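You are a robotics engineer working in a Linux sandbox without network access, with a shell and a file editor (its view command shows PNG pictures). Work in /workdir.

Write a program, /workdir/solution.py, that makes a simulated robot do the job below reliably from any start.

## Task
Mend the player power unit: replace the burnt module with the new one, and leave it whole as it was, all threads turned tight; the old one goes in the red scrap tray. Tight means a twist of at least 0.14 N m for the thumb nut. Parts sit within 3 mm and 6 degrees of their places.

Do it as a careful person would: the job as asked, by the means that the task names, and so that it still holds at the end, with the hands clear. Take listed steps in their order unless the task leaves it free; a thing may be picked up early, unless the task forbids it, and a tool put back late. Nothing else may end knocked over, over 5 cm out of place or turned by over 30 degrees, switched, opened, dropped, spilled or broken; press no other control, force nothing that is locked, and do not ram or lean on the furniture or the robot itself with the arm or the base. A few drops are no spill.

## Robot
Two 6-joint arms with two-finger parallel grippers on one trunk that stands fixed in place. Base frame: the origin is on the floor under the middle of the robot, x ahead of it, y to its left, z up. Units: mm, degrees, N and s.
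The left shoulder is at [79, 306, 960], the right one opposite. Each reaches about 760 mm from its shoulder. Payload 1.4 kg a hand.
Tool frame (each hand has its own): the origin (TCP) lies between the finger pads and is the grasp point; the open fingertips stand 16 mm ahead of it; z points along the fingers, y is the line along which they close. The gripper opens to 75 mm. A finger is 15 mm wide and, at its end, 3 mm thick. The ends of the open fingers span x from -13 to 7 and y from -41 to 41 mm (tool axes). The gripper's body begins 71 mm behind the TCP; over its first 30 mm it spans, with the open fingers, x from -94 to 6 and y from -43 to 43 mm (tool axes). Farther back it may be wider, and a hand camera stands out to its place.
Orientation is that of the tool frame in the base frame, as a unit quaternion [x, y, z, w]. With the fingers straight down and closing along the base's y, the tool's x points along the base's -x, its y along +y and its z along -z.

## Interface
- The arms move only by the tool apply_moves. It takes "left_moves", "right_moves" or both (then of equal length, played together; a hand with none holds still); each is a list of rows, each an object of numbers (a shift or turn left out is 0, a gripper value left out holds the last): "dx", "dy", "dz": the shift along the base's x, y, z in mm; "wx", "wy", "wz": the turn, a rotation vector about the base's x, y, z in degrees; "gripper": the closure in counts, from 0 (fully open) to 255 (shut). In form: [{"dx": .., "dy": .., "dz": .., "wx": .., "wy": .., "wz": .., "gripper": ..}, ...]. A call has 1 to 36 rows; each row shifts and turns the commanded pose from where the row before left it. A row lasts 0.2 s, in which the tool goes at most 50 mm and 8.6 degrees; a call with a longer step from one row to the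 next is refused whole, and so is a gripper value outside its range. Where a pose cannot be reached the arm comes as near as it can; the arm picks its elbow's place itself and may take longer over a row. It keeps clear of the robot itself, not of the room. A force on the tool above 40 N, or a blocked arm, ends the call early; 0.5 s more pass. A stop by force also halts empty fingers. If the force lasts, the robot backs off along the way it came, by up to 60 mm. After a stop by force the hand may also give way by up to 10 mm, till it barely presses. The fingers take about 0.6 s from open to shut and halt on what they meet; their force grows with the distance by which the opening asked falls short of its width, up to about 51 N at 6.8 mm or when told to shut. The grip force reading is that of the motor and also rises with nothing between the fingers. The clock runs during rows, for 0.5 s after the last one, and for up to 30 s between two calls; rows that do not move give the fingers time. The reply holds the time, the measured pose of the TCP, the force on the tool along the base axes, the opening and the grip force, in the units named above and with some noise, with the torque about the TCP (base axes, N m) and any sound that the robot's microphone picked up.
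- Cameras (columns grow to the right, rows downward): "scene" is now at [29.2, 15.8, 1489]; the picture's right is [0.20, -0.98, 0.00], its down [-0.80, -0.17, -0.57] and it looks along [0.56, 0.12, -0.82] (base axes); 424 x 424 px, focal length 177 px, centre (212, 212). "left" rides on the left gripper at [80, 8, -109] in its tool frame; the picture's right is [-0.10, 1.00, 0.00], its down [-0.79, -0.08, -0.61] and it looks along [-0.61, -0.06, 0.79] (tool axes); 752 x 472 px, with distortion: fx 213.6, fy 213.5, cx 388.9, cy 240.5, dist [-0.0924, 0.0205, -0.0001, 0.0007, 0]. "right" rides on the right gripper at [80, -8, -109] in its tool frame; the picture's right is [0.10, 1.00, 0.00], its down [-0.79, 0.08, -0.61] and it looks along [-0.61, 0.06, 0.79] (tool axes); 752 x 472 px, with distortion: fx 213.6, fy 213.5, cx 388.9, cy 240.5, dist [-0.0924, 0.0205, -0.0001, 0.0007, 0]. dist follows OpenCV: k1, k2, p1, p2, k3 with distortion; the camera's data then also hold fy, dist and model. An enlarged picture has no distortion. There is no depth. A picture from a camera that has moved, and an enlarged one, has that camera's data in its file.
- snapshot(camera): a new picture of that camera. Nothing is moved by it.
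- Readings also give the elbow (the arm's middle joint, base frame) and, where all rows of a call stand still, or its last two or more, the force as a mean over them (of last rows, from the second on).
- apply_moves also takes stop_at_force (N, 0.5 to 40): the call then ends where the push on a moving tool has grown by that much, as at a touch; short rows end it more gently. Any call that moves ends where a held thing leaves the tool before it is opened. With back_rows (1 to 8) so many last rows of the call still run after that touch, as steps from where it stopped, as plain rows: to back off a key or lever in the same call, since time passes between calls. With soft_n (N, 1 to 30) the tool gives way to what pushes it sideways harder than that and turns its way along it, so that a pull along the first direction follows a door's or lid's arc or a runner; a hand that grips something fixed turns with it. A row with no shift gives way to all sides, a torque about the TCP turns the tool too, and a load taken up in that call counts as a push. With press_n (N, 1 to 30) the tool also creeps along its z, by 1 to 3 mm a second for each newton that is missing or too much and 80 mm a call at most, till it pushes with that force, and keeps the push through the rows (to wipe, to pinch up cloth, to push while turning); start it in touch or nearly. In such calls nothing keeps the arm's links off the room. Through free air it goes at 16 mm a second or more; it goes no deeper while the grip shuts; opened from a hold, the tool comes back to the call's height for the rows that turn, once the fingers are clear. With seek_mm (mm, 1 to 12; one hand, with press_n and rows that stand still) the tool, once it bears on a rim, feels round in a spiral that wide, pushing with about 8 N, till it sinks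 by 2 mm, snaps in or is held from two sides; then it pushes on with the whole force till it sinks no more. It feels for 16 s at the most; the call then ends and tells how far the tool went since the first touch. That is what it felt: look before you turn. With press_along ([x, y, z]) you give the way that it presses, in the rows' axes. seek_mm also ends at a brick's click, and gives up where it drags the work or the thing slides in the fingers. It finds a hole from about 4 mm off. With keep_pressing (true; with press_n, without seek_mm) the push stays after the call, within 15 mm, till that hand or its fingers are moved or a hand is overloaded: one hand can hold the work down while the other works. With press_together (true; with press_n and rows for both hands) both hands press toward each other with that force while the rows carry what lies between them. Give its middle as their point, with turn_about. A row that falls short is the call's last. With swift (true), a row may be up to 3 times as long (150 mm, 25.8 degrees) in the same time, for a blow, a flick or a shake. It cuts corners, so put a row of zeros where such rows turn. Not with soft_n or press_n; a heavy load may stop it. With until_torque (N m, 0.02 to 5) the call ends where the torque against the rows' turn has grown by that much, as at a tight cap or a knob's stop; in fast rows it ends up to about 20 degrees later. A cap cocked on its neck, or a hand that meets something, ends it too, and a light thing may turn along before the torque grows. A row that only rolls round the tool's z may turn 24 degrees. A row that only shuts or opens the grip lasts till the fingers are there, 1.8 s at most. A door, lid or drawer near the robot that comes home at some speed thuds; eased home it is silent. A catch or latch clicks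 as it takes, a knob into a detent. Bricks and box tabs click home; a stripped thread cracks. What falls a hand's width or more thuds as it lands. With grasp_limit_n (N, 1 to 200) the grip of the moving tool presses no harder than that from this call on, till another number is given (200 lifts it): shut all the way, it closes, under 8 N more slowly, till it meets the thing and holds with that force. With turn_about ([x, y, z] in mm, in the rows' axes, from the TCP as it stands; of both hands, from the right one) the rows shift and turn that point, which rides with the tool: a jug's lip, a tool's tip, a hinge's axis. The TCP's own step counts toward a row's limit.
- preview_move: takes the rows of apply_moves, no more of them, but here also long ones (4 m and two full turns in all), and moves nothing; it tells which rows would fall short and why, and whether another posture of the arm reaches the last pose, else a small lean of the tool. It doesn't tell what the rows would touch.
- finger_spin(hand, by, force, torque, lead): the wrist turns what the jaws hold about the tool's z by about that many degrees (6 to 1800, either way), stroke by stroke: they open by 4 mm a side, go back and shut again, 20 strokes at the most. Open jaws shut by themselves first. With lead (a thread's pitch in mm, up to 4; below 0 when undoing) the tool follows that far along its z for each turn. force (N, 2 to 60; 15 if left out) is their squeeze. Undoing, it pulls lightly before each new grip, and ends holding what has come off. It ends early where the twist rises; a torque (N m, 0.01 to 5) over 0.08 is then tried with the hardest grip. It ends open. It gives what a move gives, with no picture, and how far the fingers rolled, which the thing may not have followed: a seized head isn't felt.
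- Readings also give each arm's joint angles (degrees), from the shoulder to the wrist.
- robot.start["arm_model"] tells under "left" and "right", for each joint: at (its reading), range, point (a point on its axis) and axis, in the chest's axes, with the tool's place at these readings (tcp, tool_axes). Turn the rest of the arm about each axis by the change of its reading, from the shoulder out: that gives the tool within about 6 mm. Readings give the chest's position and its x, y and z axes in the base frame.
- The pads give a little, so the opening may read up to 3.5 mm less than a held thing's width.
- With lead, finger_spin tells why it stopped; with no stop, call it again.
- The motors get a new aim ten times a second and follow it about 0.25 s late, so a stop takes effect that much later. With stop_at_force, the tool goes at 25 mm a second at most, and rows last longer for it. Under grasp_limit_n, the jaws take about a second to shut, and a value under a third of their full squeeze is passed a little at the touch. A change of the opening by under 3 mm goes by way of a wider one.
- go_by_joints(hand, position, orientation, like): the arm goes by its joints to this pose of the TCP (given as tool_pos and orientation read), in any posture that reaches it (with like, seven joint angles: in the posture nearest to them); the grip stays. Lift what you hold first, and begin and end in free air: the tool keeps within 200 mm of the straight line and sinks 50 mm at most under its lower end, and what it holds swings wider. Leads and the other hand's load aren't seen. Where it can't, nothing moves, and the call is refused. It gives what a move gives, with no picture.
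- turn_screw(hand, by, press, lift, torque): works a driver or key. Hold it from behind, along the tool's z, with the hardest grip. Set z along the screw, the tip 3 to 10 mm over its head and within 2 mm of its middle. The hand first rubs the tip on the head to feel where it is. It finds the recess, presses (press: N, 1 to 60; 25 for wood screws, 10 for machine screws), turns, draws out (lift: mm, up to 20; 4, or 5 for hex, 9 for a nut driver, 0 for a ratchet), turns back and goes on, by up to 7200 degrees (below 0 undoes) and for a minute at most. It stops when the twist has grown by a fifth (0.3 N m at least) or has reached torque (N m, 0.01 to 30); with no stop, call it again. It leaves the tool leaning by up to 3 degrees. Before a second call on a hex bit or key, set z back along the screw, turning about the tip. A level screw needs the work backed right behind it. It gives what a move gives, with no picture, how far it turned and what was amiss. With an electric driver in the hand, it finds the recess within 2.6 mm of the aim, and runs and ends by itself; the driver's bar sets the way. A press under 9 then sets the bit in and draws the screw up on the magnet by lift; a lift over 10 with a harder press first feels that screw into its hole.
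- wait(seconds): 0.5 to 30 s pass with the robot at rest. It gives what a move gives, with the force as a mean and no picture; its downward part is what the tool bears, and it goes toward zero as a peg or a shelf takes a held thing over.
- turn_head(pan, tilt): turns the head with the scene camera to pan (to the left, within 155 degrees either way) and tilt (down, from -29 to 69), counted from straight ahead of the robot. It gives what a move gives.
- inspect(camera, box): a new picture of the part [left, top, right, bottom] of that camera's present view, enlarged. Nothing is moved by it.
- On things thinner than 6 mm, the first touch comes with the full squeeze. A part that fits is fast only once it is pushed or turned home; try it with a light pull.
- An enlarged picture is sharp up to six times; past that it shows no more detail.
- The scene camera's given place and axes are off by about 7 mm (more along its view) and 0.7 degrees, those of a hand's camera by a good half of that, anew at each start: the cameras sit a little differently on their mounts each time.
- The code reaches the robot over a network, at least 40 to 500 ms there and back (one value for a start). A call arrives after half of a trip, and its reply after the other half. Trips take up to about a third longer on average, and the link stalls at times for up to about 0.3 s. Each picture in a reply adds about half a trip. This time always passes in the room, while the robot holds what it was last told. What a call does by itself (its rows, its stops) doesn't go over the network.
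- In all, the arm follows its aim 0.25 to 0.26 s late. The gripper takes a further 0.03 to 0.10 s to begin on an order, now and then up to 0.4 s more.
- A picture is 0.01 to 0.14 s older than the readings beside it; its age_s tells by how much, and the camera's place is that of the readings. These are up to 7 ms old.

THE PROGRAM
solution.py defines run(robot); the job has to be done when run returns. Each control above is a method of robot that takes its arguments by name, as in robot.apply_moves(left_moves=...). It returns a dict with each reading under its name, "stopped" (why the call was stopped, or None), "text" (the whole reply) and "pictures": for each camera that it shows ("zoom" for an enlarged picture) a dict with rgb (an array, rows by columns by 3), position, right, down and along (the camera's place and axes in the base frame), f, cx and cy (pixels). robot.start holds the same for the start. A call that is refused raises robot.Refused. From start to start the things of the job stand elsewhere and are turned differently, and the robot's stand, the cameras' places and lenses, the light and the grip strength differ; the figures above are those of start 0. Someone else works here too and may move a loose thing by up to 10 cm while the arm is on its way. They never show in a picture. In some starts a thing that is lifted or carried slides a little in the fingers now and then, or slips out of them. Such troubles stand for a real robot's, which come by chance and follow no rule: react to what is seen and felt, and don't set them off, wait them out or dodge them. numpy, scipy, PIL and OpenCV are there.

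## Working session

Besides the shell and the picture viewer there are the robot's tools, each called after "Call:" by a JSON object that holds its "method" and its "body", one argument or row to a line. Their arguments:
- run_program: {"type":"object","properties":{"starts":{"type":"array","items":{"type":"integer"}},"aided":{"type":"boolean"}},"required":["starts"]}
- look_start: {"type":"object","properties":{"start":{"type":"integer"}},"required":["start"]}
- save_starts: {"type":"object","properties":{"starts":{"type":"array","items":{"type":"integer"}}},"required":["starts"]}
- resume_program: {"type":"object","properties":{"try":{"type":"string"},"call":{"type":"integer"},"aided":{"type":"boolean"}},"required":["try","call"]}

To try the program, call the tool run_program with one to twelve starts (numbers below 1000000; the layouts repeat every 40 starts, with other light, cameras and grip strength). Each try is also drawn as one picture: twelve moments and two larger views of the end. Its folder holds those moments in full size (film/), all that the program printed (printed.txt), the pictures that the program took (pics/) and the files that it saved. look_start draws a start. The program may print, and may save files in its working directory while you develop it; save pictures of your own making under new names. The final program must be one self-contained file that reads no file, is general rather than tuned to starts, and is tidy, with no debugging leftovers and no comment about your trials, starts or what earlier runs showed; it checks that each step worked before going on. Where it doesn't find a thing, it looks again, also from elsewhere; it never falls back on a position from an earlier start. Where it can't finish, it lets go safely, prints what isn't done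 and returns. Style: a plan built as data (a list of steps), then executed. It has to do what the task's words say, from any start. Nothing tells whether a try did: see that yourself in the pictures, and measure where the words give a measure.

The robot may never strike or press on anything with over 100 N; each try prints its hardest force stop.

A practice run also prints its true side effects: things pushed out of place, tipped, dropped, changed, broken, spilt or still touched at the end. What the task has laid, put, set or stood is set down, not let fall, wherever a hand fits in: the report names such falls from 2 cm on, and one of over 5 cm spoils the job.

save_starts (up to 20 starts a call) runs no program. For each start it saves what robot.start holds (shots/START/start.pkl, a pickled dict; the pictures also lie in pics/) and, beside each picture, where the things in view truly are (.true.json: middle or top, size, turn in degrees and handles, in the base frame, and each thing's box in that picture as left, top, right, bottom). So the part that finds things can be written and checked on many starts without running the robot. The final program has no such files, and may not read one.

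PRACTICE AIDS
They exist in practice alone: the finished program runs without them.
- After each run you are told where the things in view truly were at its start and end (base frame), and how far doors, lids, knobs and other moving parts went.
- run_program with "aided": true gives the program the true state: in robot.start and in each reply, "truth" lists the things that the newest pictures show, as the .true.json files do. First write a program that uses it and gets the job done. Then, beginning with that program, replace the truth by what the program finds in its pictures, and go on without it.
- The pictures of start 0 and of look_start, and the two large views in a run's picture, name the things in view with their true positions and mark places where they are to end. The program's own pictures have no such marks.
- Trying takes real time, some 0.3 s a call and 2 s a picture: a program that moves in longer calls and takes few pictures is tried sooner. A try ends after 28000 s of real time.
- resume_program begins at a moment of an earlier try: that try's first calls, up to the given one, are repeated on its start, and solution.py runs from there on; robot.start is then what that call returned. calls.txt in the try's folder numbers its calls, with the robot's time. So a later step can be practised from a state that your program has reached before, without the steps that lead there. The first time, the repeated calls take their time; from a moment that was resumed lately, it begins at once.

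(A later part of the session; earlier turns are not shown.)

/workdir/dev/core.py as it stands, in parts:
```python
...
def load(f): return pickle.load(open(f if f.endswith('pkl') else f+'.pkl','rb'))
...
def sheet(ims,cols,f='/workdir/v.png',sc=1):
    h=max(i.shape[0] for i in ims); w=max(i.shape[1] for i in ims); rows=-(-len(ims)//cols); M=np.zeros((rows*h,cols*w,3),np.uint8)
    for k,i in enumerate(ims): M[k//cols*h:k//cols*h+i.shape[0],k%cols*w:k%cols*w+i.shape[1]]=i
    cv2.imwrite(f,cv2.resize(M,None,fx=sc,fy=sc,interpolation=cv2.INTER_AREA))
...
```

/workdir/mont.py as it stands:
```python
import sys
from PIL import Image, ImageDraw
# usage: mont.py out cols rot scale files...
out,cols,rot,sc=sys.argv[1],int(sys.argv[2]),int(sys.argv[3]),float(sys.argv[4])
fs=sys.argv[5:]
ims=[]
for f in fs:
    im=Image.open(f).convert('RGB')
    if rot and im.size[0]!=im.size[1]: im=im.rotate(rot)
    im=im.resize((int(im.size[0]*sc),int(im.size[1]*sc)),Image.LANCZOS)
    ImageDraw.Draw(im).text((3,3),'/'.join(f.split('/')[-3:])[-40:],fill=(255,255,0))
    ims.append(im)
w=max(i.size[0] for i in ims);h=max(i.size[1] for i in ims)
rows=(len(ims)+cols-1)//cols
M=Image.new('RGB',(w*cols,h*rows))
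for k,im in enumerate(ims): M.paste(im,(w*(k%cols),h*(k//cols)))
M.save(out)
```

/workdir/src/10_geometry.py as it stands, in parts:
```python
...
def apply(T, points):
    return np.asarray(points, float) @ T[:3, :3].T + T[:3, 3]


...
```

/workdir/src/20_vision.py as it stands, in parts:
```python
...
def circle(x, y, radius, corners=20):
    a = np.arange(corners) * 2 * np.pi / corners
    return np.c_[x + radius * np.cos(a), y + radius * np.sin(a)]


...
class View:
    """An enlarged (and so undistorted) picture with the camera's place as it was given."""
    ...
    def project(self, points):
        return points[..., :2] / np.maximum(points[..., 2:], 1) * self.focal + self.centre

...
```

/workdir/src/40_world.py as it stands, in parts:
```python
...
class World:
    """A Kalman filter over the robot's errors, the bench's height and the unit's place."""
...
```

Call:
{"method": "run_program", "body": {
  "starts": [3,9,15,16,25,33,34,36],
  "aided": true
}}

```text
start 3: the program ran to its end; ended at 16 s after 14 calls; force stops 0; side effects: none; picture: runs/015_start3/film.png
truly, at the start (base frame, mm): power unit case middle [471.0, 64.0, 780.0], turned -81.0 degrees; heat sink middle [462.0, 83.0, 781.0], turned -81.0 degrees; vented cover middle [471.0, 64.0, 793.0], turned -81.0 degrees; new module middle [590.0, 48.0, 757.0], turned -103.0 degrees; thumb nut middle [459.0, 141.0, 809.0], turned -81.0 degrees; thumb nut middle [483.0, -13.0, 809.0], turned -81.0 degrees; red scrap tray top [490.0, -125.0, 754.0], turned -90.0 degrees; scrap tray middle [490.0, -125.0, 760.0], turned -90.0 degrees; power unit leaflet middle [520.0, -417.0, 883.0], turned -89.0 degrees; parts pad middle [615.0, -105.0, 754.0], turned -90.0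 degrees
truly, at the end (base frame, mm): power unit case middle [471.0, 64.0, 780.0], turned -81.0 degrees; heat sink middle [462.0, 83.0, 781.0], turned -81.0 degrees; vented cover middle [471.0, 64.0, 793.0], turned -81.0 degrees; new module middle [590.0, 48.0, 757.0], turned -103.0 degrees; heat sink clamp middle [462.0, 83.0, 789.0], turned -81.0 degrees; thumb nut middle [459.0, 141.0, 809.0], turned -81.0 degrees; thumb nut middle [483.0, -13.0, 809.0], turned -81.0 degrees; red scrap tray top [490.0, -125.0, 754.0], turned -90.0 degrees; scrap tray middle [490.0, -125.0, 760.0], turned -90.0 degrees; parts pad middle [615.0, -105.0, 754.0], turned -90.0 degrees; power unit leaflet middle [520.0, -417.0, 883.0], turned -89.0 degrees; player front panel middle [822.0, 122.0, 789.0], turned -5.0 degrees; large cross screwdriver middle [774.0, 76.0, 795.0], turned -178.0 degrees; player top cover middle [837.0, 30.0, 765.0], turned -95.0 degrees; soldering iron middle [767.0, -205.0, 789.0], turned 0.0 degrees; iron stand middle [779.0, -205.0, 779.0], turned -90.0 degrees
sim 15.3 real 12.925842523574829 4034.8859939575195 0

start 9: the program ran to its end; ended at 14 s after 14 calls; force stops 0; side effects: none; picture: runs/015_start9/film.png
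truly, at the start (base frame, mm): power unit case middle [492.0, 25.0, 780.0], turned -120.0 degrees; heat sink middle [496.0, 45.0, 781.0], turned -120.0 degrees; vented cover middle [492.0, 25.0, 793.0], turned -120.0 degrees; new module middle [575.0, -270.0, 757.0], turned -110.0 degrees; thumb nut middle [531.0, 93.0, 809.0], turned -120.0 degrees; thumb nut middle [453.0, -43.0, 809.0], turned -120.0 degrees; red scrap tray top [440.0, -225.0, 754.0], turned -90.0 degrees; scrap tray middle [440.0, -225.0, 760.0], turned -90.0 degrees; parts pad middle [565.0, -205.0, 754.0], turned -90.0 degrees
truly, at the end (base frame, mm): power unit case middle [492.0, 25.0, 780.0], turned -120.0 degrees; heat sink middle [496.0, 45.0, 781.0], turned -120.0 degrees; vented cover middle [492.0, 25.0, 793.0], turned -120.0 degrees; new module middle [575.0, -270.0, 757.0], turned -110.0 degrees; heat sink clamp middle [496.0, 45.0, 789.0], turned -120.0 degrees; thumb nut middle [531.0, 93.0, 809.0], turned -120.0 degrees; thumb nut middle [453.0, -43.0, 809.0], turned -120.0 degrees; red scrap tray top [440.0, -225.0, 754.0], turned -90.0 degrees; parts pad middle [565.0, -205.0, 754.0], turned -90.0 degrees; scrap tray middle [440.0, -225.0, 760.0], turned -90.0 degrees; player front panel middle [772.0, 22.0, 789.0], turned -5.0 degrees; large cross screwdriver middle [724.0, -24.0, 795.0], turned -178.0 degrees; player top cover middle [787.0, -70.0, 765.0], turned -95.0 degrees; power unit leaflet middle [489.0, -525.0, 883.0], turned -90.0 degrees; white vape middle [834.0, -102.0, 791.0], turned -76.0 degrees; soldering iron middle [717.0, -305.0, 789.0], turned 0.0 degrees
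sim 14.1 real 13.176924228668213 4039.003964662552 12

start 15: the program ran to its end; ended at 14 s after 14 calls; force stops 0; side effects: none; picture: runs/015_start15/film.png
truly, at the start (base frame, mm): power unit case middle [485.0, 339.0, 780.0], turned -112.0 degrees; heat sink middle [487.0, 360.0, 781.0], turned -112.0 degrees; vented cover middle [485.0, 339.0, 793.0], turned -112.0 degrees; new module middle [497.0, -53.0, 763.0], turned -28.0 degrees; thumb nut middle [514.0, 411.0, 809.0], turned -112.0 degrees; thumb nut middle [455.0, 267.0, 809.0], turned -112.0 degrees; red scrap tray top [443.0, 109.0, 754.0], turned 149.0 degrees; scrap tray middle [443.0, 109.0, 760.0], turned 149.0 degrees; parts pad middle [528.0, -51.0, 754.0], turned -92.0 degrees; power unit leaflet middle [489.0, -318.0, 883.0], turned -91.0 degrees
truly, at the end (base frame, mm): power unit case middle [485.0, 339.0, 780.0], turned -112.0 degrees; heat sink middle [487.0, 360.0, 781.0], turned -112.0 degrees; vented cover middle [485.0, 339.0, 793.0], turned -112.0 degrees; new module middle [497.0, -53.0, 763.0], turned -28.0 degrees; heat sink clamp middle [487.0, 360.0, 789.0], turned -112.0 degrees; thumb nut middle [514.0, 411.0, 809.0], turned -112.0 degrees; thumb nut middle [455.0, 267.0, 809.0], turned -112.0 degrees; red scrap tray top [443.0, 109.0, 754.0], turned 149.0 degrees; scrap tray middle [443.0, 109.0, 760.0], turned 149.0 degrees; power unit leaflet middle [489.0, -318.0, 883.0], turned -91.0 degrees; player front panel middle [772.0, 222.0, 789.0], turned -5.0 degrees; steel rule middle [811.0, 328.0, 751.0], turned -172.0 degrees; large cross screwdriver middle [724.0, 176.0, 795.0], turned -178.0 degrees; player top cover middle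 [787.0, 130.0, 765.0], turned -95.0 degrees; parts pad middle [528.0, -51.0, 754.0], turned -92.0 degrees; red test lead middle [866.0, 395.0, 763.0]
sim 13.6 real 13.867813348770142 4011.328754901886 0

start 16: the program ran to its end; ended at 19 s after 14 calls; force stops 0; side effects: none; picture: runs/015_start16/film.png
truly, at the start (base frame, mm): power unit case middle [518.0, 32.0, 780.0], turned -113.0 degrees; heat sink middle [520.0, 53.0, 781.0], turned -113.0 degrees; vented cover middle [518.0, 32.0, 793.0], turned -113.0 degrees; new module middle [607.0, -105.0, 757.0], turned 46.0 degrees; thumb nut middle [549.0, 104.0, 809.0], turned -113.0 degrees; thumb nut middle [487.0, -39.0, 809.0], turned -113.0 degrees; red scrap tray top [524.0, -158.0, 754.0], turned -1.0 degrees; scrap tray middle [524.0, -158.0, 760.0], turned -1.0 degrees; parts pad middle [615.0, -155.0, 754.0], turned -90.0 degrees; power unit leaflet middle [524.0, -458.0, 883.0], turned -93.0 degrees
truly, at the end (base frame, mm): power unit case middle [518.0, 32.0, 780.0], turned -113.0 degrees; heat sink middle [520.0, 53.0, 781.0], turned -113.0 degrees; vented cover middle [518.0, 32.0, 793.0], turned -113.0 degrees; new module middle [607.0, -105.0, 757.0], turned 46.0 degrees; heat sink clamp middle [520.0, 53.0, 789.0], turned -113.0 degrees; thumb nut middle [549.0, 104.0, 809.0], turned -113.0 degrees; thumb nut middle [487.0, -39.0, 809.0], turned -113.0 degrees; red scrap tray top [524.0, -158.0, 754.0], turned -1.0 degrees; scrap tray middle [524.0, -158.0, 760.0], turned -1.0 degrees; parts pad middle [615.0, -155.0, 754.0], turned -90.0 degrees; player front panel middle [822.0, 72.0, 789.0], turned -5.0 degrees; large cross screwdriver middle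 [774.0, 26.0, 795.0], turned -178.0 degrees; player top cover middle [837.0, -20.0, 765.0], turned -95.0 degrees; power unit leaflet middle [524.0, -458.0, 883.0], turned -93.0 degrees; soldering iron middle [767.0, -255.0, 789.0], turned 0.0 degrees; white vape middle [885.0, -52.0, 791.0], turned -76.0 degrees
sim 18.1 real 16.23729968070984 4018.7667877674103 15

start 25: the program ran to its end; ended at 12 s after 14 calls; force stops 0; side effects: none; picture: runs/015_start25/film.png
truly, at the start (base frame, mm): power unit case middle [414.0, 43.0, 780.0], turned -83.0 degrees; vented cover middle [414.0, 43.0, 793.0], turned -83.0 degrees; new module middle [542.0, -243.0, 760.0], turned -130.0 degrees; thumb nut middle [404.0, 121.0, 809.0], turned -83.0 degrees; thumb nut middle [424.0, -34.0, 809.0], turned -83.0 degrees; red scrap tray top [414.0, -193.0, 754.0], turned 51.0 degrees; scrap tray middle [414.0, -193.0, 760.0], turned 51.0 degrees; parts pad middle [514.0, -204.0, 754.0], turned -90.0 degrees
truly, at the end (base frame, mm): power unit case middle [414.0, 43.0, 780.0], turned -83.0 degrees; heat sink middle [405.0, 62.0, 781.0], turned -83.0 degrees; vented cover middle [414.0, 43.0, 793.0], turned -83.0 degrees; new module middle [542.0, -243.0, 760.0], turned -130.0 degrees; heat sink clamp middle [405.0, 62.0, 789.0], turned -83.0 degrees; thumb nut middle [404.0, 121.0, 809.0], turned -83.0 degrees; thumb nut middle [424.0, -34.0, 809.0], turned -83.0 degrees; red scrap tray top [414.0, -193.0, 754.0], turned 51.0 degrees; scrap tray middle [414.0, -193.0, 760.0], turned 51.0 degrees; parts pad middle [514.0, -204.0, 754.0], turned -90.0 degrees; player front panel middle [722.0, 22.0, 789.0], turned -5.0 degrees; power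 unit leaflet middle [432.0, -523.0, 883.0], turned -90.0 degrees; large cross screwdriver middle [674.0, -24.0, 795.0], turned -178.0 degrees; player top cover middle [737.0, -70.0, 765.0], turned -95.0 degrees; white vape middle [784.0, -102.0, 791.0], turned -76.0 degrees; soldering iron middle [667.0, -305.0, 789.0], turned 0.0 degrees
sim 12.0 real 12.405404329299927 4015.186287164688 0

start 33: the program ran to its end; ended at 17 s after 14 calls; force stops 0; side effects: none; picture: runs/015_start33/film.png
truly, at the start (base frame, mm): power unit case middle [530.0, 52.0, 780.0], turned -75.0 degrees; vented cover middle [530.0, 52.0, 793.0], turned -75.0 degrees; new module middle [624.0, -123.0, 766.0], turned 164.0 degrees; thumb nut middle [510.0, 128.0, 809.0], turned -75.0 degrees; thumb nut middle [550.0, -23.0, 809.0], turned -75.0 degrees; red scrap tray top [490.0, -175.0, 754.0], turned -90.0 degrees; scrap tray middle [490.0, -175.0, 760.0], turned -90.0 degrees; parts pad middle [613.0, -133.0, 754.0], turned -96.0 degrees; power unit leaflet middle [516.0, -466.0, 883.0], turned -94.0 degrees
truly, at the end (base frame, mm): power unit case middle [530.0, 52.0, 780.0], turned -75.0 degrees; vented cover middle [530.0, 52.0, 793.0], turned -75.0 degrees; new module middle [624.0, -123.0, 766.0], turned 164.0 degrees; heat sink clamp middle [519.0, 70.0, 789.0], turned -75.0 degrees; thumb nut middle [510.0, 128.0, 809.0], turned -75.0 degrees; red scrap tray top [490.0, -175.0, 754.0], turned -90.0 degrees; parts pad middle [613.0, -133.0, 754.0], turned -96.0 degrees; scrap tray middle [490.0, -175.0, 760.0], turned -90.0 degrees; player front panel middle [822.0, 72.0, 789.0], turned -5.0 degrees; large cross screwdriver middle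 [774.0, 26.0, 795.0], turned -178.0 degrees; player top cover middle [837.0, -20.0, 765.0], turned -95.0 degrees; power unit leaflet middle [516.0, -466.0, 883.0], turned -94.0 degrees; soldering iron middle [767.0, -255.0, 789.0], turned 0.0 degrees; white vape middle [885.0, -52.0, 791.0], turned -76.0 degrees; iron stand middle [779.0, -255.0, 779.0], turned -90.0 degrees; cleaning dish middle [850.0, -182.0, 760.0], turned -90.0 degrees
sim 16.0 real 13.024930953979492 4045.4459919929504 18

start 34: the program ran to its end; ended at 14 s after 14 calls; force stops 0; side effects: none; picture: runs/015_start34/film.png
truly, at the start (base frame, mm): power unit case middle [521.0, 98.0, 780.0], turned -88.0 degrees; heat sink middle [515.0, 118.0, 781.0], turned -88.0 degrees; vented cover middle [521.0, 98.0, 793.0], turned -88.0 degrees; new module middle [651.0, 7.0, 757.0], turned 101.0 degrees; thumb nut middle [519.0, 176.0, 809.0], turned -88.0 degrees; thumb nut middle [523.0, 20.0, 809.0], turned -88.0 degrees; red scrap tray top [540.0, -75.0, 754.0], turned -90.0 degrees; scrap tray middle [540.0, -75.0, 760.0], turned -90.0 degrees; power unit leaflet middle [568.0, -359.0, 883.0], turned -92.0 degrees; parts pad middle [665.0, -55.0, 754.0], turned -90.0 degrees
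truly, at the end (base frame, mm): power unit case middle [521.0, 98.0, 780.0], turned -88.0 degrees; heat sink middle [515.0, 118.0, 781.0], turned -88.0 degrees; vented cover middle [521.0, 98.0, 793.0], turned -88.0 degrees; new module middle [651.0, 7.0, 757.0], turned 101.0 degrees; thumb nut middle [519.0, 176.0, 809.0], turned -88.0 degrees; thumb nut middle [523.0, 20.0, 809.0], turned -88.0 degrees; red scrap tray top [540.0, -75.0, 754.0], turned -90.0 degrees; scrap tray middle [540.0, -75.0, 760.0], turned -90.0 degrees; parts pad middle [665.0, -55.0, 754.0], turned -90.0 degrees; power unit leaflet middle [568.0, -359.0, 883.0], turned -92.0 degrees; soldering iron middle [818.0, -155.0, 789.0], turned 0.0 degrees; player front panel middle [872.0, 172.0, 789.0], turned -5.0 degrees; player top cover middle [887.0, 80.0, 765.0], turned -95.0 degrees; iron stand middle [829.0, -155.0, 779.0], turned -90.0 degrees; white vape middle [935.0, 48.0, 791.0], turned -76.0 degrees; cleaning dish middle [900.0, -82.0, 760.0], turned -90.0 degrees
sim 13.8 real 15.22816276550293 4012.6935658454895 9

start 36: the program ran to its end; ended at 16 s after 14 calls; force stops 0; side effects: none; picture: runs/015_start36/film.png
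truly, at the start (base frame, mm): power unit case middle [521.0, 217.0, 780.0], turned -80.0 degrees; heat sink middle [512.0, 235.0, 781.0], turned -80.0 degrees; vented cover middle [521.0, 217.0, 793.0], turned -80.0 degrees; new module middle [652.0, 96.0, 757.0], turned 165.0 degrees; thumb nut middle [508.0, 293.0, 809.0], turned -80.0 degrees; thumb nut middle [535.0, 140.0, 809.0], turned -80.0 degrees; red scrap tray top [570.0, -34.0, 754.0], turned 165.0 degrees; scrap tray middle [570.0, -34.0, 760.0], turned 165.0 degrees
truly, at the end (base frame, mm): power unit case middle [521.0, 217.0, 780.0], turned -80.0 degrees; heat sink middle [512.0, 235.0, 781.0], turned -80.0 degrees; vented cover middle [521.0, 217.0, 793.0], turned -80.0 degrees; new module middle [652.0, 96.0, 757.0], turned 165.0 degrees; heat sink clamp middle [512.0, 235.0, 789.0], turned -80.0 degrees; thumb nut middle [508.0, 293.0, 809.0], turned -80.0 degrees; thumb nut middle [535.0, 140.0, 809.0], turned -80.0 degrees; burnt module middle [512.0, 235.0, 771.0], turned -80.0 degrees; red scrap tray top [570.0, -34.0, 754.0], turned 165.0 degrees; scrap tray middle [570.0, -34.0, 760.0], turned 165.0 degrees; parts pad middle [665.0, -55.0, 754.0], turned -90.0 degrees; power unit leaflet middle [578.0, -372.0, 883.0], turned -91.0 degrees; player front panel middle [872.0, 172.0, 789.0], turned -5.0 degrees; large cross screwdriver middle [824.0, 126.0, 795.0], turned -178.0 degrees; player top cover middle [887.0, 80.0, 765.0], turned -95.0 degrees
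sim 15.2 real 13.027122735977173 4044.8723225593567 0
```

```bash
cd /workdir; python3 mont.py v.png 4 0 1.1 $(for s in 3 9 15 16 25 33 34 36; do echo runs/015_start$s/s1.png; done) $(for s in 3 9 15 36; do echo runs/015_start$s/s3.png; done)
```

```text
(no output)
```

View /workdir/v.png

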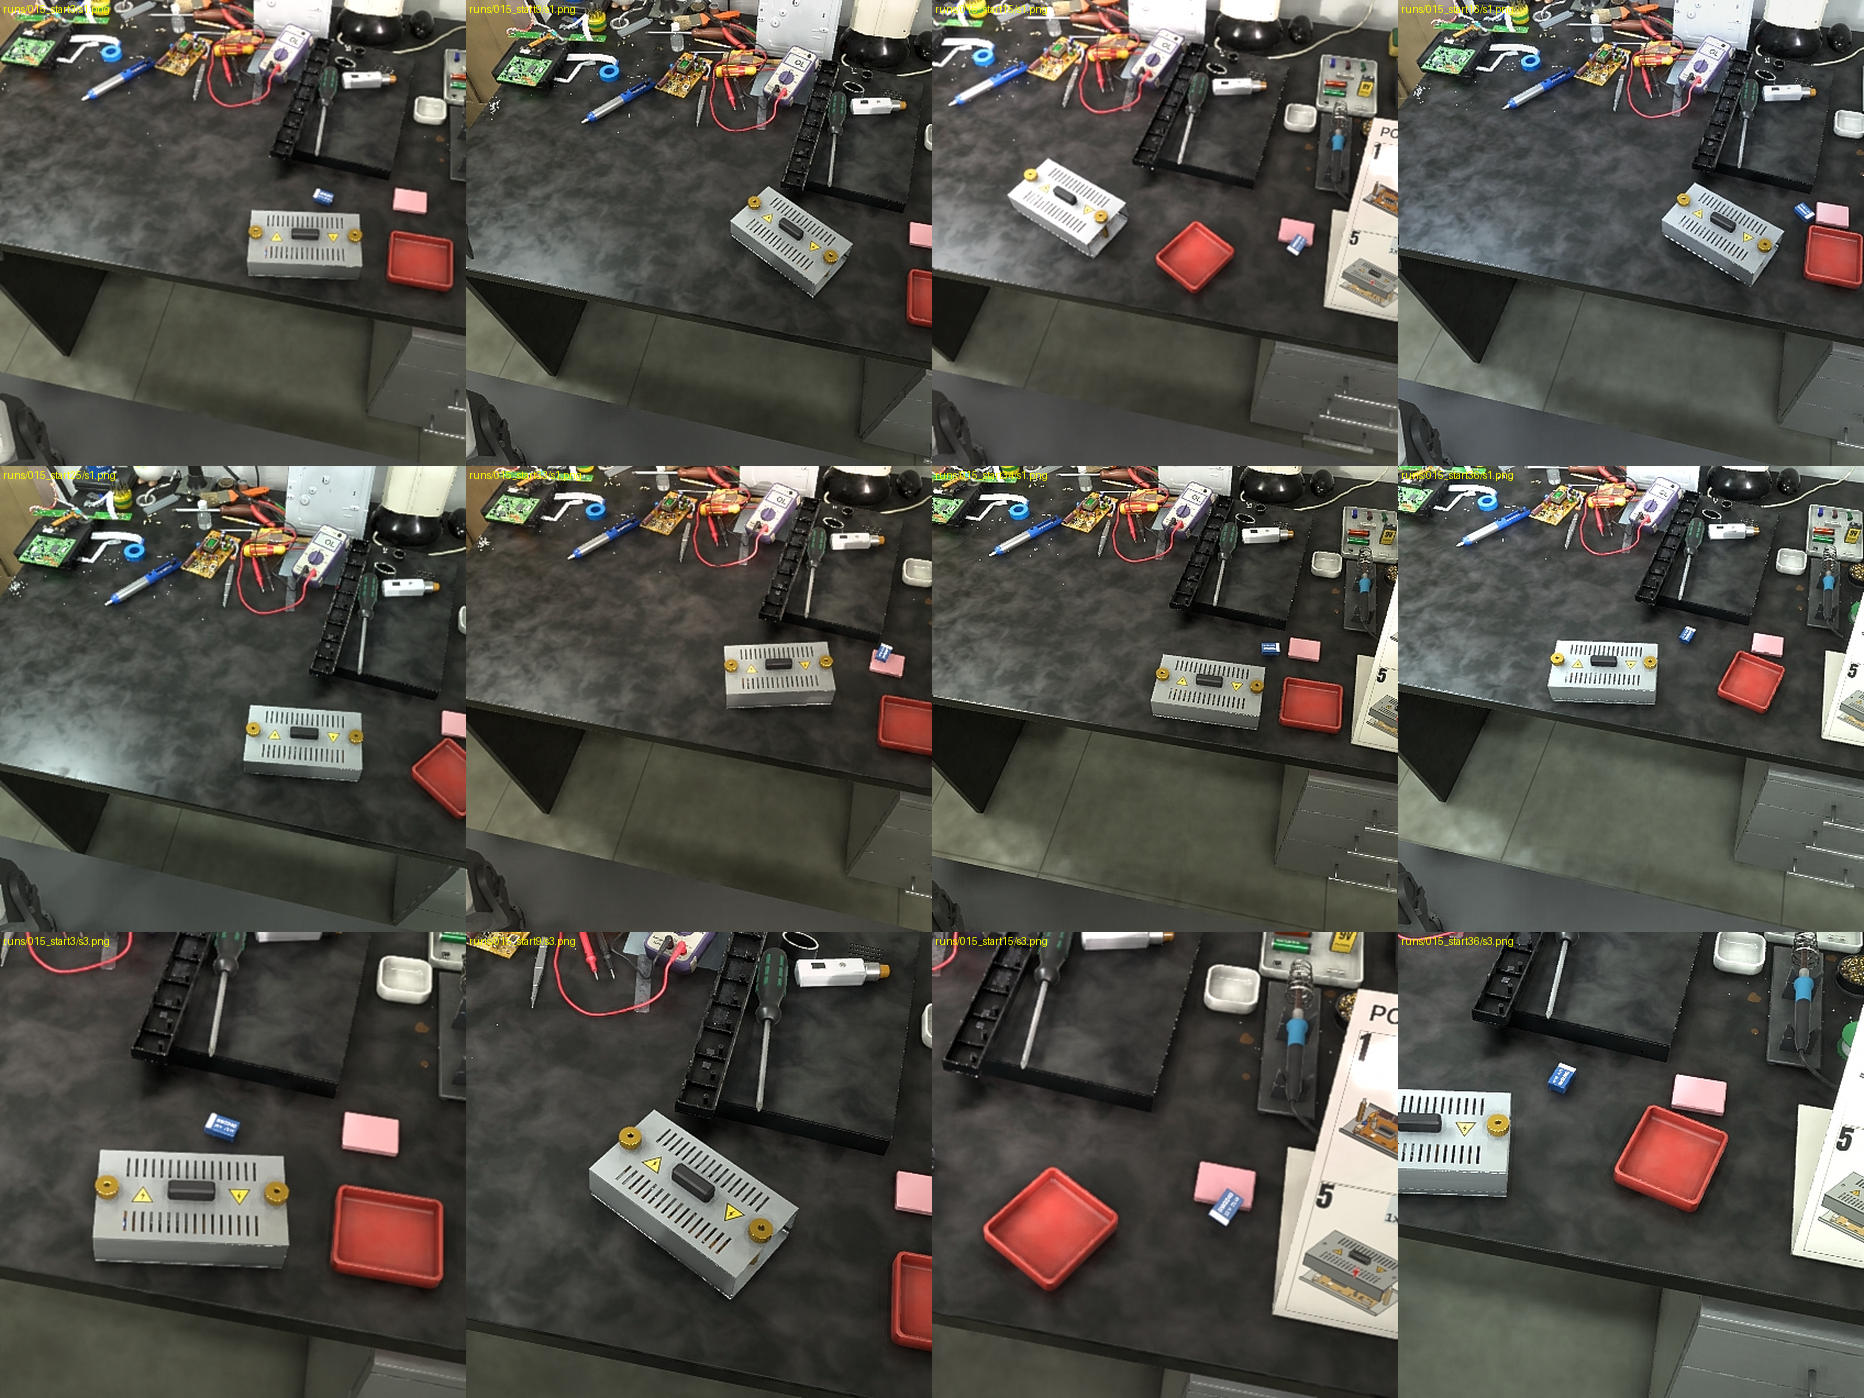

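```bash
cd /workdir; python3 mont.py v.png 3 180 0.85 $(for s in 3 15 25 34; do echo runs/015_start$s/a.png runs/015_start$s/f50.png runs/015_start$s/f20.png; done)
```

```text
(no output)
```

View /workdir/v.png

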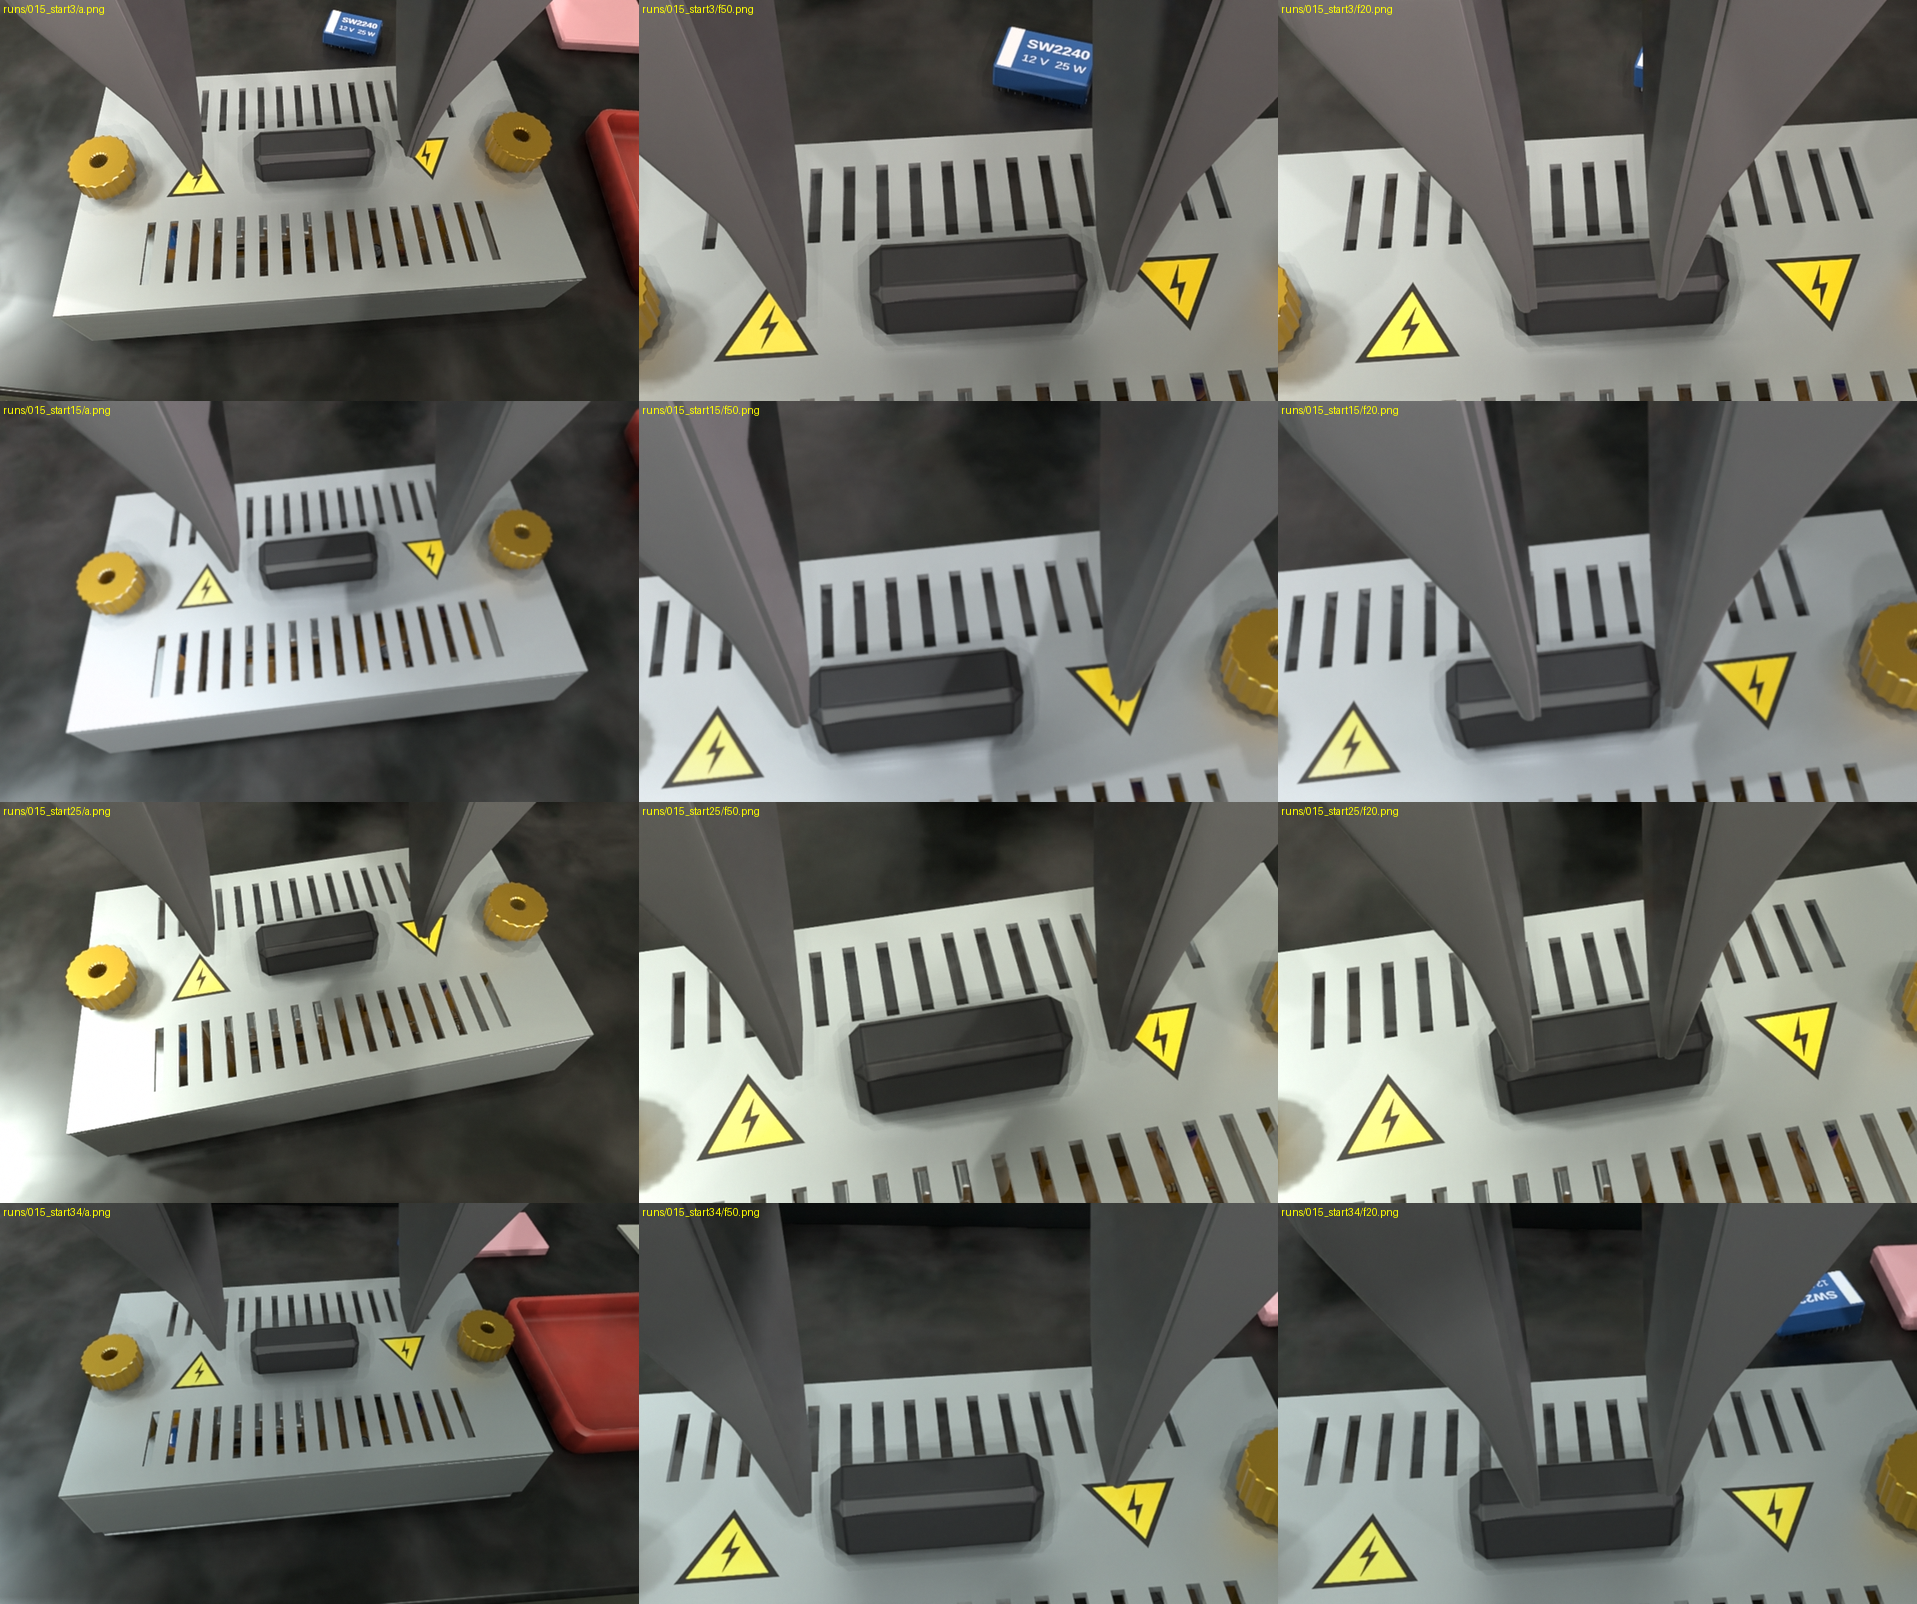

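```bash
cd /workdir; cat > dev/t11.py <<'EOF'
from core import *
ims=[]
for s in (3,25):
    st=load(f'/workdir/shots/{s}/start.pkl'); w=World(st)
    for n in ('f50',):
        d=load(f'/workdir/runs/015_start{s}/{n}'); v=View(d['pic'],'left'); print(s,v.focal,v.centre,d['op'])
        M=inv(w.mounts['left']); h=d['op']/2
        im=cv2.resize(v.rgb[...,::-1],None,fx=2.4,fy=2.4,interpolation=cv2.INTER_CUBIC)
        for sg in(1,-1):
            for p in [(7,h,16),(7,h+3,16),(-4,h,16),(7,h,0),(7,h,-20),(-15,h,4)]:
                u=(v.project(apply(M,np.array(p)*(1,sg,1)))+.5)*2.4; cv2.circle(im,tuple(int(x) for x in u),3,(0,255,0),-1)
        ims.append(np.ascontiguousarray(im[::-1,::-1][:1000]))
sheet(ims,1)
EOF
cd dev; python3 t11.py
```

```text
3 1032.0 [375.2 262.5] 49.7
25 1043.0 [377.9 255.3] 50.2
```

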